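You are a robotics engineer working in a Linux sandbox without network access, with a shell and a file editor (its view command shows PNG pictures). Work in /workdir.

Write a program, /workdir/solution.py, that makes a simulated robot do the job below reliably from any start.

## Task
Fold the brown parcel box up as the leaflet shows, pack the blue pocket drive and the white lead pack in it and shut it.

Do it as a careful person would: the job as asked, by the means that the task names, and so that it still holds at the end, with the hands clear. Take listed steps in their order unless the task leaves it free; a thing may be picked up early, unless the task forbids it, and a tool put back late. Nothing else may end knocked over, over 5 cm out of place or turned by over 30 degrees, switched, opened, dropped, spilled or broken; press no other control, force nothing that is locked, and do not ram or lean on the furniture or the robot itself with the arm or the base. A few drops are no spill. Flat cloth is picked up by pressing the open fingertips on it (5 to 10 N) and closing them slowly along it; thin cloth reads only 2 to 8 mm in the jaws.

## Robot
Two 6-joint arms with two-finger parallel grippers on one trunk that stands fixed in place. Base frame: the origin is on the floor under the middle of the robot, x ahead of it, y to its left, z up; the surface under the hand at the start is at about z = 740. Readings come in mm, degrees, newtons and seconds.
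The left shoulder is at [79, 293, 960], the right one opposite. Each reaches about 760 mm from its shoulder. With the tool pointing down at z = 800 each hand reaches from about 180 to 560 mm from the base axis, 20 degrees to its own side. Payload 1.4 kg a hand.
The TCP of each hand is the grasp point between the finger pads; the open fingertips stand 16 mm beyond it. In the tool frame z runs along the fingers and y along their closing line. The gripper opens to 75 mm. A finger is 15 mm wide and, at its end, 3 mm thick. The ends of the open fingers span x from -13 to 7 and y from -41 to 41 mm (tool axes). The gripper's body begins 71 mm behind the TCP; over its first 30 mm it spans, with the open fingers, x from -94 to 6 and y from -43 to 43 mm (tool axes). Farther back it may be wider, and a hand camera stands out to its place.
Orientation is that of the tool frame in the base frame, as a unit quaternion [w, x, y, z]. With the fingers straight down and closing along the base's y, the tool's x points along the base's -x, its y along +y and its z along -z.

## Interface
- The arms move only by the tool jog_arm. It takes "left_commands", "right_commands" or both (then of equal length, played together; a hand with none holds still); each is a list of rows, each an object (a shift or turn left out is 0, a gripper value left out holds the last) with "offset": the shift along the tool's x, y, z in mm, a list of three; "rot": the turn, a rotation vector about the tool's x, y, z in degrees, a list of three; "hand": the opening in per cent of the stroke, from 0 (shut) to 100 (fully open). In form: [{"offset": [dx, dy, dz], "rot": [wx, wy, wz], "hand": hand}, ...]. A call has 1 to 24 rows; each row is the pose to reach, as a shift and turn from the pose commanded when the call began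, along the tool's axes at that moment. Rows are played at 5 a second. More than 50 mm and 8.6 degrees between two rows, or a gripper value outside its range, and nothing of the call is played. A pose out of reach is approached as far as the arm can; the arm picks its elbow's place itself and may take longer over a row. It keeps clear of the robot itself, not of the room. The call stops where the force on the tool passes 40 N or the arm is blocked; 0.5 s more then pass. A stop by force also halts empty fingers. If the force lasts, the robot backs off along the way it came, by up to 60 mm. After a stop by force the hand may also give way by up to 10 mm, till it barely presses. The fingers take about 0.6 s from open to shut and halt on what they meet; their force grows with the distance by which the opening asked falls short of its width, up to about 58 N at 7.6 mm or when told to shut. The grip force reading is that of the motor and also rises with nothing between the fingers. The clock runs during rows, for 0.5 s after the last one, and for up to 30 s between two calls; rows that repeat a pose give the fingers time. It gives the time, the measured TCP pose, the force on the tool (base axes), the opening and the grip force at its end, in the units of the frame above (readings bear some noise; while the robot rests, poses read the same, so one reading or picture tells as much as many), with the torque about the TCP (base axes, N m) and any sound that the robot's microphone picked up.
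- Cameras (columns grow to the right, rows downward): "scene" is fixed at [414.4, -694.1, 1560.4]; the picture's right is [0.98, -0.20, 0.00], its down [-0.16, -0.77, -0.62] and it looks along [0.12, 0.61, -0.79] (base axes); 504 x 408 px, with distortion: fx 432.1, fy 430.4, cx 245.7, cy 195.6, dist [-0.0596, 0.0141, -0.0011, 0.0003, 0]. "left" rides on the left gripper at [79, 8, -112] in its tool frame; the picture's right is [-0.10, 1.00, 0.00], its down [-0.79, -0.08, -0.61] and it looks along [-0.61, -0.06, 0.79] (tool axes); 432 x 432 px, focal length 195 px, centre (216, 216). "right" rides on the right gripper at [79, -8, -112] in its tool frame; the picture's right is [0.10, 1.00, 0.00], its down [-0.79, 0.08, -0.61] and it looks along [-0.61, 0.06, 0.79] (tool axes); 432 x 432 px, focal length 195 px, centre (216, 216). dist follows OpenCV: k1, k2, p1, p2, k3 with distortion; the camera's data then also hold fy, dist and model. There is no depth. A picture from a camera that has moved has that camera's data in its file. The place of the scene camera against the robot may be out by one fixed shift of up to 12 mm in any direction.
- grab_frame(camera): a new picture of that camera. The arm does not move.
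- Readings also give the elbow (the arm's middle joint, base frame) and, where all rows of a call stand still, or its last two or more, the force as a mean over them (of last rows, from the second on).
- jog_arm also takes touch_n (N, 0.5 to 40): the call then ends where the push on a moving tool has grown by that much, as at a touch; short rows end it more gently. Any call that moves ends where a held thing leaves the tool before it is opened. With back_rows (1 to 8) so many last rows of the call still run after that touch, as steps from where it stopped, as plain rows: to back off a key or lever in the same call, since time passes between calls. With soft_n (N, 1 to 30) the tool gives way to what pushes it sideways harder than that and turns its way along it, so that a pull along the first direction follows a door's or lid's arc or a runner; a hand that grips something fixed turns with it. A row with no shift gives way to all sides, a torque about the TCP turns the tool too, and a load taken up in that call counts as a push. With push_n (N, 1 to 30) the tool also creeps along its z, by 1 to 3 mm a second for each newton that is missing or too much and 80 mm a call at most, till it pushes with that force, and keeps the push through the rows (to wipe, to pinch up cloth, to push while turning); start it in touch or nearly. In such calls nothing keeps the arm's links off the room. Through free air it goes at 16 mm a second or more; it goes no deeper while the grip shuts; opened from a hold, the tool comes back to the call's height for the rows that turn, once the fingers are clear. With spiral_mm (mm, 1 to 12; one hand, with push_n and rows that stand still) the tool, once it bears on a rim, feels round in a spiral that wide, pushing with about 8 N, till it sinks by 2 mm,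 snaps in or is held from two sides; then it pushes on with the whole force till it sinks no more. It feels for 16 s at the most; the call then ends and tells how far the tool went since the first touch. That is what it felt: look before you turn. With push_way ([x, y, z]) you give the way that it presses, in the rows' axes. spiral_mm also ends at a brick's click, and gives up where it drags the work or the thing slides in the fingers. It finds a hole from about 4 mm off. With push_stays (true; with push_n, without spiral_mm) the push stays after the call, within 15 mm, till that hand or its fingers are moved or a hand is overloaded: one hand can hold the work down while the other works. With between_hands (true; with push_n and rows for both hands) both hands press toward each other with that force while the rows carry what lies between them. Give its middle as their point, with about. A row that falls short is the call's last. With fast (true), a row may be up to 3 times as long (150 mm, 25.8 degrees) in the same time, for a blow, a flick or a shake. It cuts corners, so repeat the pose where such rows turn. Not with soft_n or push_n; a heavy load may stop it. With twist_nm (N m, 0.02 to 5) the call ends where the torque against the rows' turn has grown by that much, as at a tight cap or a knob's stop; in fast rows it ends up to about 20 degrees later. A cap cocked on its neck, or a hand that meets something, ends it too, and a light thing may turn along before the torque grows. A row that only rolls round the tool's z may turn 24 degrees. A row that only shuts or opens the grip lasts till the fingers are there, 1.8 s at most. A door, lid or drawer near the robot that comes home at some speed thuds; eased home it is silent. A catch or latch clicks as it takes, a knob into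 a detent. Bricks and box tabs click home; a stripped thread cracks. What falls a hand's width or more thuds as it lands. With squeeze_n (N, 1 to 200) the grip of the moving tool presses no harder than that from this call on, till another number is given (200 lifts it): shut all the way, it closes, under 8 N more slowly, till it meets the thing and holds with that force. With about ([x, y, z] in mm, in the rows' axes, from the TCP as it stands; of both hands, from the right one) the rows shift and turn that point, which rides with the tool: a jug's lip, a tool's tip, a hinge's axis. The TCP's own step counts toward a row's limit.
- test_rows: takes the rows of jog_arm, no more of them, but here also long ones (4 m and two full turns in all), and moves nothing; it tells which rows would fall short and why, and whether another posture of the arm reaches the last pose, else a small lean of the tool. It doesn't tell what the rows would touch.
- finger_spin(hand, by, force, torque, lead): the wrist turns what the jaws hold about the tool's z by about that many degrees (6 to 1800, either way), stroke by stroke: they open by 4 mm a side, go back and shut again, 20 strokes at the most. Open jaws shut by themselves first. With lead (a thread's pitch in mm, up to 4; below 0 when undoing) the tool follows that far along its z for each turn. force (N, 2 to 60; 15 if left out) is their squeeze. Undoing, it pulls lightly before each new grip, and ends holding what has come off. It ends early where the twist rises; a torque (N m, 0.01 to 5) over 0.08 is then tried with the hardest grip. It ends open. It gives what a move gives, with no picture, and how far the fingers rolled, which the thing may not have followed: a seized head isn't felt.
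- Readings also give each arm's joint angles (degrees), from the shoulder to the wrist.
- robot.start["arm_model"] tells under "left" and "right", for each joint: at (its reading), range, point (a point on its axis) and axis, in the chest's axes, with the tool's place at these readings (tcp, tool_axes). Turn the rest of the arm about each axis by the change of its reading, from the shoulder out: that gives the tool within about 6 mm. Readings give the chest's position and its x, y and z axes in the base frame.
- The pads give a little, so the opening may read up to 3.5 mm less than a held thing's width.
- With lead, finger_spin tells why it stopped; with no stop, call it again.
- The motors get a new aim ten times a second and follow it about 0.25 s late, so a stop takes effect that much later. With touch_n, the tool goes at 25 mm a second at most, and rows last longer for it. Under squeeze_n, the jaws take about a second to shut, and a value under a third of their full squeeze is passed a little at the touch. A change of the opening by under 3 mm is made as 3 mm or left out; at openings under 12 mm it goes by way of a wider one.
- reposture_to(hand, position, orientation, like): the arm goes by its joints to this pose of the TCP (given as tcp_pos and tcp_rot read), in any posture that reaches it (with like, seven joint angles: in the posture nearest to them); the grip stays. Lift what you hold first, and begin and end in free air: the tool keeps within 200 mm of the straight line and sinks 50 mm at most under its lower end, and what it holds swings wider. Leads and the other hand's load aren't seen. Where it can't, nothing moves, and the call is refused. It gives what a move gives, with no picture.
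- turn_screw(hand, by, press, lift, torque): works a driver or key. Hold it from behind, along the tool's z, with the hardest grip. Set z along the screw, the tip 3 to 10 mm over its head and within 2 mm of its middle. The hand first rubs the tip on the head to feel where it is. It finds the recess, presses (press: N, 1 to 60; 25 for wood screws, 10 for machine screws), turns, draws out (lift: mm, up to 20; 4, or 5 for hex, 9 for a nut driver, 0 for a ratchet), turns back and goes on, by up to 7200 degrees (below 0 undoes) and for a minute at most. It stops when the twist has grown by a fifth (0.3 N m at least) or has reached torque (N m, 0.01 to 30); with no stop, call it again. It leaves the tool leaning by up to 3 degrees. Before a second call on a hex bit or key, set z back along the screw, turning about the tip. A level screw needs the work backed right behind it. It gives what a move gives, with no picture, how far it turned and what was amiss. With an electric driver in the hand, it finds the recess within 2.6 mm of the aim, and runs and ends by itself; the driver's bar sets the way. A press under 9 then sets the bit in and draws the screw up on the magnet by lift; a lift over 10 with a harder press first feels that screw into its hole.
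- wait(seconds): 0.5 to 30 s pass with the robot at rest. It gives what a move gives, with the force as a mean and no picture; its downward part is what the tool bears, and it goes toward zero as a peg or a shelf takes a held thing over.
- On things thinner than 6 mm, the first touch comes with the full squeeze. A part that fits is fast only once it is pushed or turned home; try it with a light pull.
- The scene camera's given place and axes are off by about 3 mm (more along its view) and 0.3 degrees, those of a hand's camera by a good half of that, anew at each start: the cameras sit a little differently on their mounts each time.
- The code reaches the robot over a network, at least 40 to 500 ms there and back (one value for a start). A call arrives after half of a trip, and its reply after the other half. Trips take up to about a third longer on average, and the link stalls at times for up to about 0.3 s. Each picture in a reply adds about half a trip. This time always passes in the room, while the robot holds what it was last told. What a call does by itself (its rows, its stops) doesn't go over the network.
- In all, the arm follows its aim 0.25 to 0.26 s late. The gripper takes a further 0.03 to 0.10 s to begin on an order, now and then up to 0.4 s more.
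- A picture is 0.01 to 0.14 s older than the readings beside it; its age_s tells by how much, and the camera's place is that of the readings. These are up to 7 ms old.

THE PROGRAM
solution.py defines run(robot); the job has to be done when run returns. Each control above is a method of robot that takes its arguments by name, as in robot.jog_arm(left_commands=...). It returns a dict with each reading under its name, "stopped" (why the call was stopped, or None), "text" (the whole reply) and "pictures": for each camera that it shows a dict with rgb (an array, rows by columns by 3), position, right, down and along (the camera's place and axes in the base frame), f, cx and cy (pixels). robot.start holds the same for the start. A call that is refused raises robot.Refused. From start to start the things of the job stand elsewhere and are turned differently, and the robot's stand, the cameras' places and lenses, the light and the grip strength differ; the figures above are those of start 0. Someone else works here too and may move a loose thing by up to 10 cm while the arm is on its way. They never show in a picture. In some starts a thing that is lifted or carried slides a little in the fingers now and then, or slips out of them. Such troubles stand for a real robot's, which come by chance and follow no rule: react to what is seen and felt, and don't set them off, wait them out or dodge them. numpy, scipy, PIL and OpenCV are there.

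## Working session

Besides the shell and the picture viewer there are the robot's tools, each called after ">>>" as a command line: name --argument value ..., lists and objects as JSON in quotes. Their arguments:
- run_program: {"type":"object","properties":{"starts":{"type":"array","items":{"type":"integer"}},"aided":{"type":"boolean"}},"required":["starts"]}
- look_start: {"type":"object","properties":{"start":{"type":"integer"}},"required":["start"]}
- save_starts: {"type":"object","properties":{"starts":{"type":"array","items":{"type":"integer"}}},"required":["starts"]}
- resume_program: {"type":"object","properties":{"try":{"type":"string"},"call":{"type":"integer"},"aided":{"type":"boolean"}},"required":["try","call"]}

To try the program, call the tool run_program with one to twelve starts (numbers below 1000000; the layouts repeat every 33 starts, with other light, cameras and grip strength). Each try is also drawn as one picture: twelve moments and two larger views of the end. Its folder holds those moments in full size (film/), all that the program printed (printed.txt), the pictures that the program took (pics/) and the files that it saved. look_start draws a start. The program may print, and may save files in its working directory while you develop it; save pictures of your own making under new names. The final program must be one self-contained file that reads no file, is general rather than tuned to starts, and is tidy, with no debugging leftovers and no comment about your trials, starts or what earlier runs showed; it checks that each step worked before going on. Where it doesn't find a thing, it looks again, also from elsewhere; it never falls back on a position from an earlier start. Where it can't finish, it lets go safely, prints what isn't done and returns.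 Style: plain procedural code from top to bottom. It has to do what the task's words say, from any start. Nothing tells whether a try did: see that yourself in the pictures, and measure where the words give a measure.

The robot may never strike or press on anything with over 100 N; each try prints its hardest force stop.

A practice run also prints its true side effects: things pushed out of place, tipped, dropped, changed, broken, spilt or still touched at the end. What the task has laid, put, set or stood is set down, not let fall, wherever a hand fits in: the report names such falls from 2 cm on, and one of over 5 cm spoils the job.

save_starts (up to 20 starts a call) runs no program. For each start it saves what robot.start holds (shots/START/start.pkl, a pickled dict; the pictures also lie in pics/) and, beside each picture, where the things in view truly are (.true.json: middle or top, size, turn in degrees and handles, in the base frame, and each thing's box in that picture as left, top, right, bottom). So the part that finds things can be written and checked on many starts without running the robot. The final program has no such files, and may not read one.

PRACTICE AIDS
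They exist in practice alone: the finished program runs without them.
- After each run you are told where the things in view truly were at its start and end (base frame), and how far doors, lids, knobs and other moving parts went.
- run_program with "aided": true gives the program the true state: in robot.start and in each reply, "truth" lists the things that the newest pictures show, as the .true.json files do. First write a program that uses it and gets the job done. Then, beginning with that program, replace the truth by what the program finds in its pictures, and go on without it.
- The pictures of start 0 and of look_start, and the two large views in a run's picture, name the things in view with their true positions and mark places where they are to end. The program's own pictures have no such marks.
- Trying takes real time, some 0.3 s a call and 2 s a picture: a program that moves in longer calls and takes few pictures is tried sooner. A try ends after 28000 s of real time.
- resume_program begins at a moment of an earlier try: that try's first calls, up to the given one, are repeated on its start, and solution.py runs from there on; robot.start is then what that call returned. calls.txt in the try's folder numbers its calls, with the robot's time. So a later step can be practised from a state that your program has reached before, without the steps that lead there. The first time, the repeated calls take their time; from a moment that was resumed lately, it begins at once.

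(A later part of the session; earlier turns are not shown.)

View /workdir/v/a.png

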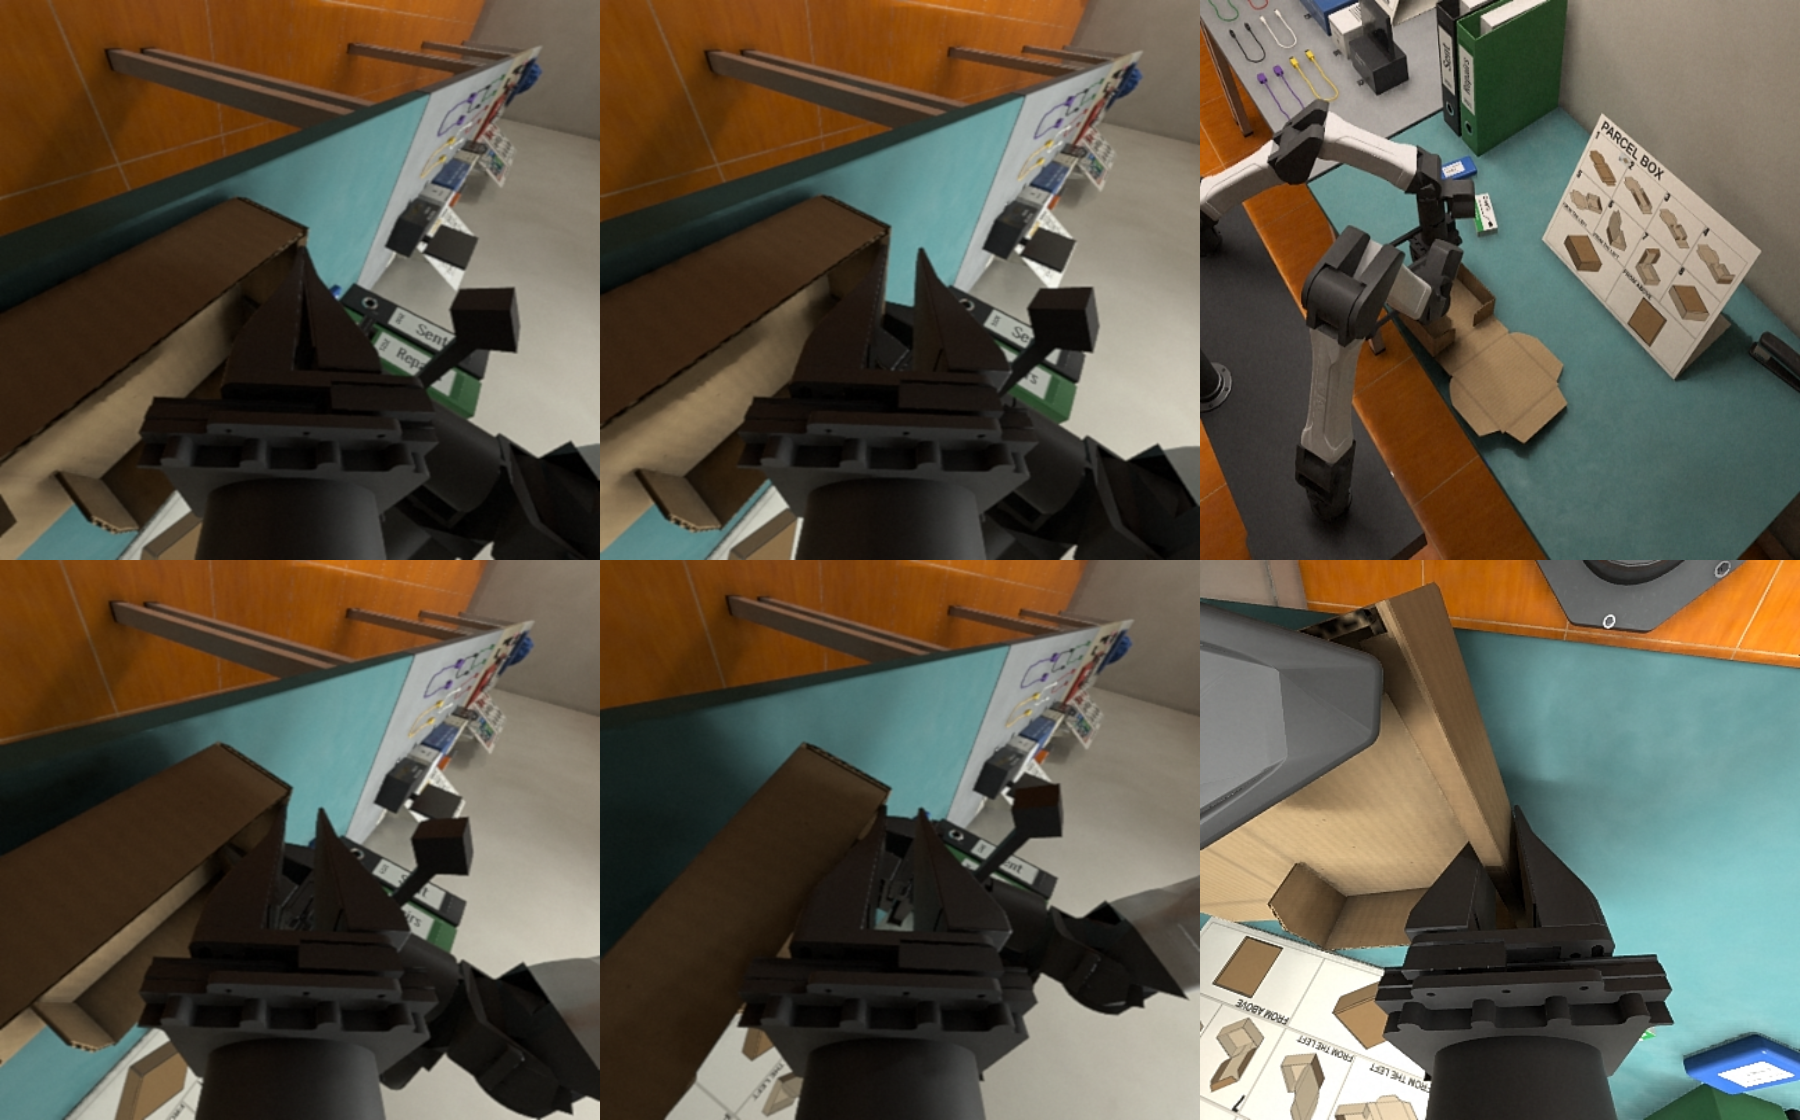

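```bash
cd /workdir && wc -l f/*.py && cat f/a_geometry.py f/d_motion.py
```

```text
   237 f/a_geometry.py
   105 f/b_things.py
   199 f/c_vision.py
   173 f/d_motion.py
   244 f/e_look.py
   183 f/f_place.py
   540 f/g_fold.py
   198 f/h_items.py
    84 f/x_dev.py
    12 f/x_e1.py
    25 f/x_e2.py
     3 f/x_e3.py
     8 f/x_e4.py
    27 f/x_e5.py
     8 f/x_e6.py
    22 f/x_e7.py
    69 f/z_run.py
  2137 total
"""Folds a parcel box from its flat blank, packs the drive and the lead pack in it and shuts it."""
import re
from contextlib import suppress

import cv2
import numpy as np
from scipy.optimize import least_squares
from scipy.spatial.transform import Rotation

X, Y, Z = np.eye(3)
NONE = np.zeros(3)
HANDS = ('left', 'right')
SIDE = {'left': 1.0, 'right': -1.0}
TABLE = 740.0
TIP = 16.0
OPEN = 75.0

# What is known during a run: the robot, its last reply, the commanded poses, the fitted arms, the things.
S = {}


class Failed(Exception):
    """A step that did not work."""


# ---------------------------------------------------------------- geometry

def sin(degrees):
    return np.sin(np.radians(degrees))


def cos(degrees):
    return np.cos(np.radians(degrees))


def bearing(y, x):
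    return np.degrees(np.arctan2(y, x))


def wrapped(degrees):
    return (degrees + 180) % 360 - 180


def dot(a, b):
    return (a * b).sum(-1)


def unit(v):
    return np.asarray(v, float) / (np.linalg.norm(v, axis=-1, keepdims=True) + 1e-12)


def turn(axis, degrees=1.0):
    return cv2.Rodrigues(np.radians(degrees) * np.asarray(axis, float))[0]


def turn_vector(R):
    return np.degrees(Rotation.from_matrix(R).as_rotvec())


def frame(p=NONE, R=np.eye(3)):
    T = np.eye(4)
    T[:3, :3], T[:3, 3] = R, p
    return T


def inv(T):
    return frame(-T[:3, :3].T @ T[:3, 3], T[:3, :3].T)


def at(T, points):
    return np.asarray(points, float) @ T[:3, :3].T + T[:3, 3]


def spread_over(frames, points):
    return points @ frames[:, :3, :3].transpose(0, 2, 1) + frames[:, None, :3, 3]


def blend(A, B, t):
    R = A[:3, :3] @ turn(turn_vector(A[:3, :3].T @ B[:3, :3]), t)
    return frame(A[:3, 3] + t * (B[:3, 3] - A[:3, 3]), R)


def apart(A, B):
    return np.linalg.norm(A[:3, 3] - B[:3, 3]), np.linalg.norm(turn_vector(A[:3, :3].T @ B[:3, :3]))


def on_table(places, flip=1.0):
    """Frames on the table for places (x, y, heading); a flip of -1 mirrors the frame's x."""
    x, y, heading = np.moveaxis(np.asarray(places, float), -1, 0)
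    T = np.tile(np.eye(4), x.shape + (1, 1))
    T[..., 0, 0], T[..., 1, 0] = flip * cos(heading), flip * sin(heading)
    T[..., 0, 1], T[..., 1, 1] = -sin(heading), cos(heading)
    T[..., 0, 3], T[..., 1, 3], T[..., 2, 3] = x, y, TABLE
    return T


def lattice(*ranges):
    return np.stack(np.meshgrid(*ranges, indexing='ij'), -1).reshape(-1, len(ranges)).astype(float)


def around(reach, step):
    return np.arange(-int(reach / step), int(reach / step) + 1) * float(step)


def tool_axes(camera_side, lean=0.0):
    """Axes of a tool that points down, its camera to that side and its top leaning the same way."""
    x = unit(camera_side)
    return turn(np.cross(Z, x), lean) @ np.column_stack([x, np.cross(-Z, x), -Z])


def touch(point, R, gap=0.0, push=NONE, way=X, across=-3.0, jaws=None):
    """A waypoint: of jaws open by gap, the fingertip that lies that way is at the point and pushes so there."""
    point = np.asarray(point, float)
    pose = frame(point - R @ (across, np.sign(R[:, 1] @ way) * gap / 2, TIP), R)
    return dict(pose=pose, jaws=gap if jaws is None else jaws, push=np.asarray(push, float), point=point)


def moved(T, waypoint):
    """The waypoint carried along by T; a mirroring T swaps the fingers."""
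    pose = T @ waypoint['pose'] @ np.diag([1, np.sign(np.linalg.det(T)), 1, 1])
    return dict(waypoint, pose=pose, push=T[:3, :3] @ waypoint['push'], point=at(T, waypoint['point']))


def beside(waypoint, shift, jaws=None):
    """The waypoint shifted, with no push."""
    return dict(moved(frame(shift), waypoint), push=NONE, jaws=waypoint['jaws'] if jaws is None else jaws)


# ---------------------------------------------------------------- the arms

UPPER, FORE, WRIST, FORE_BEND = 264.0, 252.2, 74.0, 103.77
WRIST_IN_TOOL = np.array([-44.0, 0.0, -166.3])
LOW = np.array([-140.0, -88.0, 16.0, -88.0, -88.0, -118.0])
HIGH = np.array([140.0, 118.0, 175.0, 88.0, 88.0, 118.0])
LONGEST, STAND = 514.0, 162.0
TOOL_CORNERS = np.array([(105, 0, -112), (-94, 45, -85), (-94, -45, -85), (0, 70, -60), (0, -70, -60)])
TOOL_OUTLINE = np.vstack([TOOL_CORNERS, (-90, 72, -55), (-90, -72, -55)])

# What is fitted for each arm: joint offsets, shift and tilt of its mount, turn and shift of its camera.
ARM_MEAN = np.array([0, 0.5, 0, 0, 0, 0] + [0, 0, -2] + [0, -1.0] + [0, 0, 0] + [0, 0, 0], float)
ARM_SPREAD = np.array([1.5, 1, 1, 3, 3, 3] + [10, 6, 4] + [0.3, 0.4] + [0.2] * 3 + [1.5] * 3, float)

# Degrees for each N m: what a joint bends unread, and what its motor yields; then its play in degrees.
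SAG = np.array([0.03, 0.03, 0.06, 0.2, 0.38, 0.12])
GIVE = np.array([0.22, 0.19, 0.28, 4.4, 4.8, 4.6])
PLAY = np.array([0.0, 0.0, 0.0, 0.1, 0.12, 0.2])


def arm_base(hand):
    return np.array([60.0, 300.0 * SIDE[hand], 960.0])


def chain(hand, q):
    """Points and axes of the six joints, and the tool's pose."""
    out, across, _ = turn(Z, q[0]).T
    rise = np.array([90 - q[1], FORE_BEND - q[1] - q[2], 90 - q[1] - q[2] - q[3]])
    links = np.outer(cos(rise), out) + np.outer(sin(rise), Z)
    shoulder = arm_base(hand) + 20 * out
    elbow = shoulder + UPPER * links[0]
    knuckle = elbow + FORE * links[1]
    wrist = knuckle + WRIST * links[2]
    hinge = sin(rise[2]) * out - cos(rise[2]) * Z
    R = np.column_stack([hinge, across, links[2]]) @ turn(X, q[4]) @ turn(Z, q[5])
    points = np.array([arm_base(hand), shoulder, elbow, knuckle, wrist, wrist])
    return points, np.array([Z, across, across, across, hinge, R[:, 2]]), frame(wrist - R @ WRIST_IN_TOOL, R)


def joints_for(hand, T):
    """Joint angles for tool poses, and by how many mm the arm could stretch farther."""
    R = T[..., :3, :3]
    wrist = R @ WRIST_IN_TOOL + T[..., :3, 3] - arm_base(hand)
    out = unit(wrist * (1, 1, 0))
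    across = np.cross(Z, out)
    lean = np.clip(dot(R[..., 2], across), -0.9999, 0.9999)
    link = unit(R[..., 2] - lean[..., None] * across)
    hinge = np.cross(across, link)
    knuckle = wrist - WRIST * link
    r, h = dot(knuckle, out) - 20, knuckle[..., 2]
    d = np.clip(np.hypot(r, h), 20, UPPER + FORE - 0.01)
    q1 = 90 - bearing(h, r) - np.degrees(np.arccos((UPPER**2 + d**2 - FORE**2) / (2 * UPPER * d)))
    q2 = np.degrees(np.arccos((d**2 - UPPER**2 - FORE**2) / (2 * UPPER * FORE))) + FORE_BEND - 90
    pitch = wrapped(bearing(link[..., 2], dot(link, out)) + 90) - 90
    q = np.stack([bearing(out[..., 1], out[..., 0]), q1, q2, 90 - q1 - q2 - pitch, -np.degrees(np.arcsin(lean)),
                  bearing(-dot(R[..., 1], hinge), dot(R[..., 0], hinge))], -1)
    return q, LONGEST - np.hypot(r, h)


def joint_errors(hand, q, fit):
    """True minus read joint angles: offsets, and sag and play under the arm's weight."""
    points, axes, T = chain(hand, q)
    centres = np.array([points[0], (points[1] + points[2]) / 2, (points[2] + points[3]) / 2,
                        (points[3] + points[4]) / 2, at(T, (-44, 0, -150)), at(T, (-35, 0, -85))])
    weights = np.triu(np.tile([0.0, 14.7, 9.8, 4.9, 3.9, 6.9], (6, 1)))
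    lever = (weights @ centres - weights.sum(1)[:, None] * points) / 1000
    torque = lever[:, 0] * axes[:, 1] - lever[:, 1] * axes[:, 0]
    return fit[:6] + SAG * torque + PLAY * np.tanh(torque / 0.05)


def mount(hand, fit):
    return frame(arm_base(hand) + fit[6:9], turn((*fit[9:11], 0))) @ frame(-arm_base(hand))


def true_pose(hand, read, fit):
    q = joints_for(hand, read)[0]
    return mount(hand, fit) @ chain(hand, q + joint_errors(hand, q, fit))[2]


def from_stand(T):
    """How far a hand in these poses keeps from the robot's own stand."""
    return (T[..., 0, :3] @ TOOL_CORNERS.T).min(-1) + T[..., 0, 3] - STAND


def command_for(hand, waypoint):
    """The pose to command so that the soft arm truly stands at the waypoint and pushes as it says."""
    fit = S['fit'][hand]
    back = inv(mount(hand, fit))
    q = joints_for(hand, back @ waypoint['pose'])[0]
    points, axes, _ = chain(hand, q)
    torque = dot(np.cross(at(back, waypoint['point']) - points, waypoint['push']), axes) / 1000
    T = chain(hand, np.clip(q - joint_errors(hand, q, fit) + GIVE * torque, LOW, HIGH))[2]
    if waypoint['push'][2] < -21:
        # A hard push turns the commanded hand far toward the stand, where the robot would not let it go.
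        T[:3, 3] += max(14 - from_stand(T), 0) * (X - T[0, 2] * T[:3, 2])
    return T


def reach_margin(hand, T):
    """How far true tool poses are from the arm's limits and the robot's stand, in degrees or steps of 3 mm."""
    fit = S['fit'][hand]
    q, stretch = joints_for(hand, inv(mount(hand, fit)) @ T)
    q = q - fit[:6]
    return np.minimum(np.minimum(q - LOW, HIGH - q).min(-1), np.minimum(stretch, from_stand(T)) / 3)


def read_pose(reply, hand):
    w, x, y, z = reply[hand + '_tcp_rot']
    return frame(reply[hand + '_tcp_pos'], Rotation.from_quat([x, y, z, w]).as_matrix())
# ---------------------------------------------------------------- moving

def call(name, **arguments):
    try:
        reply = getattr(S['robot'], name)(**arguments)
    except S['robot'].Refused as refusal:
        raise Failed(f'a call was refused ({refusal})')
    if name != 'grab_frame':
        S['reply'] = reply
    S['clicks'] += str(reply.get('heard', '')).count('click')
    return reply


def reachable(hand, T):
    q, stretch = joints_for(hand, T)
    return T if stretch > 0 and (LOW < q).all() and (q < HIGH).all() else chain(hand, np.clip(q, LOW, HIGH))[2]


def play(moves, mm=40.0, rest=1, **options):
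    """Runs the hands through their lists of (commanded pose, jaws) together, in rows of mm at the most."""
    rows = {hand: [(S['command'][hand], S['jaws'][hand])] for hand in moves}
    for i in range(max(map(len, moves.values())) + rest):
        legs = {hand: (rows[hand][-1], path[min(i, len(path) - 1)]) for hand, path in moves.items()}
        n = int(max(max(np.divide(apart(a[0], b[0]), (mm, 8.2))) for a, b in legs.values())) + 1
        for hand, (a, b) in legs.items():
            for t in np.arange(1, n + 1) / n:
                rows[hand].append((reachable(hand, blend(a[0], b[0], t)), a[1] + t * (b[1] - a[1])))
    rows = {hand: path[1:] for hand, path in rows.items()}
    while all(rows.values()):
        for hand, path in rows.items():
            steps = [(inv(S['command'][hand]) @ T, jaws) for T, jaws in path[:24]]
            options[hand + '_commands'] = [dict(offset=D[:3, 3].tolist(), rot=turn_vector(D[:3, :3]).tolist(),
                                                hand=float(np.clip(100 * jaws / OPEN, 0, 100))) for D, jaws in steps]
        reply = call('jog_arm', **options)
        stop = reply['stopped'] or ''
        short = max([0.0] + [float(n) + 1 for n in re.findall(r'short by ([\d.]+) mm', reply['text'])])
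        row = re.search(r'row (\d+)', stop) or re.search(r'as far as the arm can: row (\d+)', reply['text'])
        done = int(row.group(1)) if row else len(steps)
        sure = max(done - 2, 0) if stop or short else done
        S['trail'].append({hand: [(S['command'][hand], S['jaws'][hand])] + path[:sure] for hand, path in rows.items()})
        for hand, path in rows.items():
            S['command'][hand], S['jaws'][hand] = path[done - 1]
            if stop or short > 10:
                S['command'][hand] = read_pose(reply, hand)
            if stop or short or 'push_n' in options:
                S['adrift'].add(hand)
            rows[hand] = path[done:] or (path[-1:] if stop else [])
        if short > 10:
            for hand in rows:
                anchor(hand)
            raise Failed('a pose was out of reach')
        if stop and 'left the tool' not in stop:
            S['stops'] += 1
            raise Failed(stop)
        if stop and S['carrying']:
            S['trail'] = []
            raise Failed(stop)
        if stop or short and all(rows.values()):
            return play(rows, mm, 0, **options)


def follow(paths, mm=40.0, rest=1, **options):
    """Runs the hands through waypoints given in the box's frame."""
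    B = pose_of(S['box'])
    follow_in_room({hand: [moved(B, point) for point in path] for hand, path in paths.items()}, mm, rest, **options)


def follow_in_room(paths, mm=40.0, rest=1, **options):
    play({hand: [(command_for(hand, point), point['jaws']) for point in path] for hand, path in paths.items()},
         mm, rest, **options)


def anchor(hand):
    """Rows count from the commanded pose, which pushes and stops alter: in free air, sets it anew."""
    reply = S['reply']
    distance, angle = apart(read_pose(reply, hand), S['command'][hand])
    if hand in S['adrift'] or distance > 5 or angle > 1.5:
        T = S['command'][hand] = reachable(hand, read_pose(reply, hand))
        S['adrift'].discard(hand)
        with suppress(Failed):
            call('reposture_to', hand=hand, position=T[:3, 3].tolist(), like=list(reply[hand + '_joint angles']),
                 orientation=np.roll(Rotation.from_matrix(T[:3, :3]).as_quat(), 1).tolist())


def forget_trail(hand):
    for moves in S['trail']:
        moves.pop(hand, None)


def travel(hand, waypoint):
    """Goes through free air to a waypoint in the room: by the joints, not sinking and not swinging out on the way."""
    for _ in range(2):
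        forget_trail(hand)
        anchor(hand)
        ends = [S['command'][hand], command_for(hand, waypoint)]
        if max(apart(*ends)) < 0.5 and S['jaws'][hand] == waypoint['jaws']:
            return
        start, end = (joints_for(hand, T)[0] for T in ends)
        n = int(max(np.abs(end - start).max() / 6, apart(*ends)[0] / 40)) + 2
        poses = [chain(hand, q)[2] for q in np.linspace(start, end, n)]
        first, last = clearance(hand, np.array(ends))
        for k, T in enumerate(poses):
            T[2, 3] = max(T[2, 3], np.interp(k, (0, n - 1), (ends[0][2, 3], ends[1][2, 3])))
            T[:3, 3] += sidestep(hand, T, min(first + 4 * k, last + 4 * (n - 1 - k), 4))
        play({hand: [(T, waypoint['jaws']) for T in poses[1:]]}, 49)
    forget_trail(hand)


def go_to(hand, waypoint):
    travel(hand, moved(pose_of(S['box']), waypoint))


def hand_now(hand):
    """The waypoint at which the hand stands."""
    T = true_pose(hand, read_pose(S['reply'], hand), S['fit'][hand])
    return touch(at(T, (-3, 0, TIP)), T[:3, :3], jaws=S['jaws'][hand])


def tip_in_box(hand):
    return at(inv(pose_of(S['box'])), hand_now(hand)['point'])


def above(hand, waypoint, height):
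    """The waypoint at that height: straight up, or a little toward the shoulder where the arm is stretched."""
    climb, inward = TABLE + height - waypoint['point'][2], unit((arm_base(hand) - waypoint['point']) * (1, 1, 0))
    tops = [beside(waypoint, climb * Z + shift * inward) for shift in (0, 15, 30, 60, 90)]
    return tops[np.minimum(reach_margin(hand, np.array([top['pose'] for top in tops])), 1).argmax()]


def rise(hand, height):
    here = hand_now(hand)
    if here['point'][2] < TABLE + height - 5:
        follow_in_room({hand: [above(hand, here, height)]}, 30)


def free_height():
    """A height at which a hand passes over all of the box."""
    return max(110.0, points_of(S['box'])[:, 2].max() + 40)


def park(hand):
    spot = touch((300, 410 * SIDE[hand] - 30, TABLE + 190), tool_axes((-1, SIDE[hand], 0)), jaws=OPEN)
    if np.linalg.norm(hand_now(hand)['point'] - spot['point']) > 30:
        rise(hand, min(free_height(), 190))
        travel(hand, spot)


def other(hand):
    return HANDS[hand == 'left']


def back_off():
    """After a step went wrong: the hands go back the way they came, till they are in free air again."""
    S['carrying'] = False
    for moves in [moves for moves in S['trail'][::-1] if moves]:
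        with suppress(Failed):
            play({hand: rows[::-1] for hand, rows in moves.items()}, 49, 0)
    S['trail'] = []


def until(what, done, act, tries):
    """Acts and looks again till the step is seen to be done."""
    for left in range(tries, -1, -1):
        try:
            S['trail'] = []
            if done():
                return
            if left:
                act()
        except Failed as trouble:
            print(f'{what}: {trouble}.')
            back_off()
    raise Failed(what + ' did not work')
```

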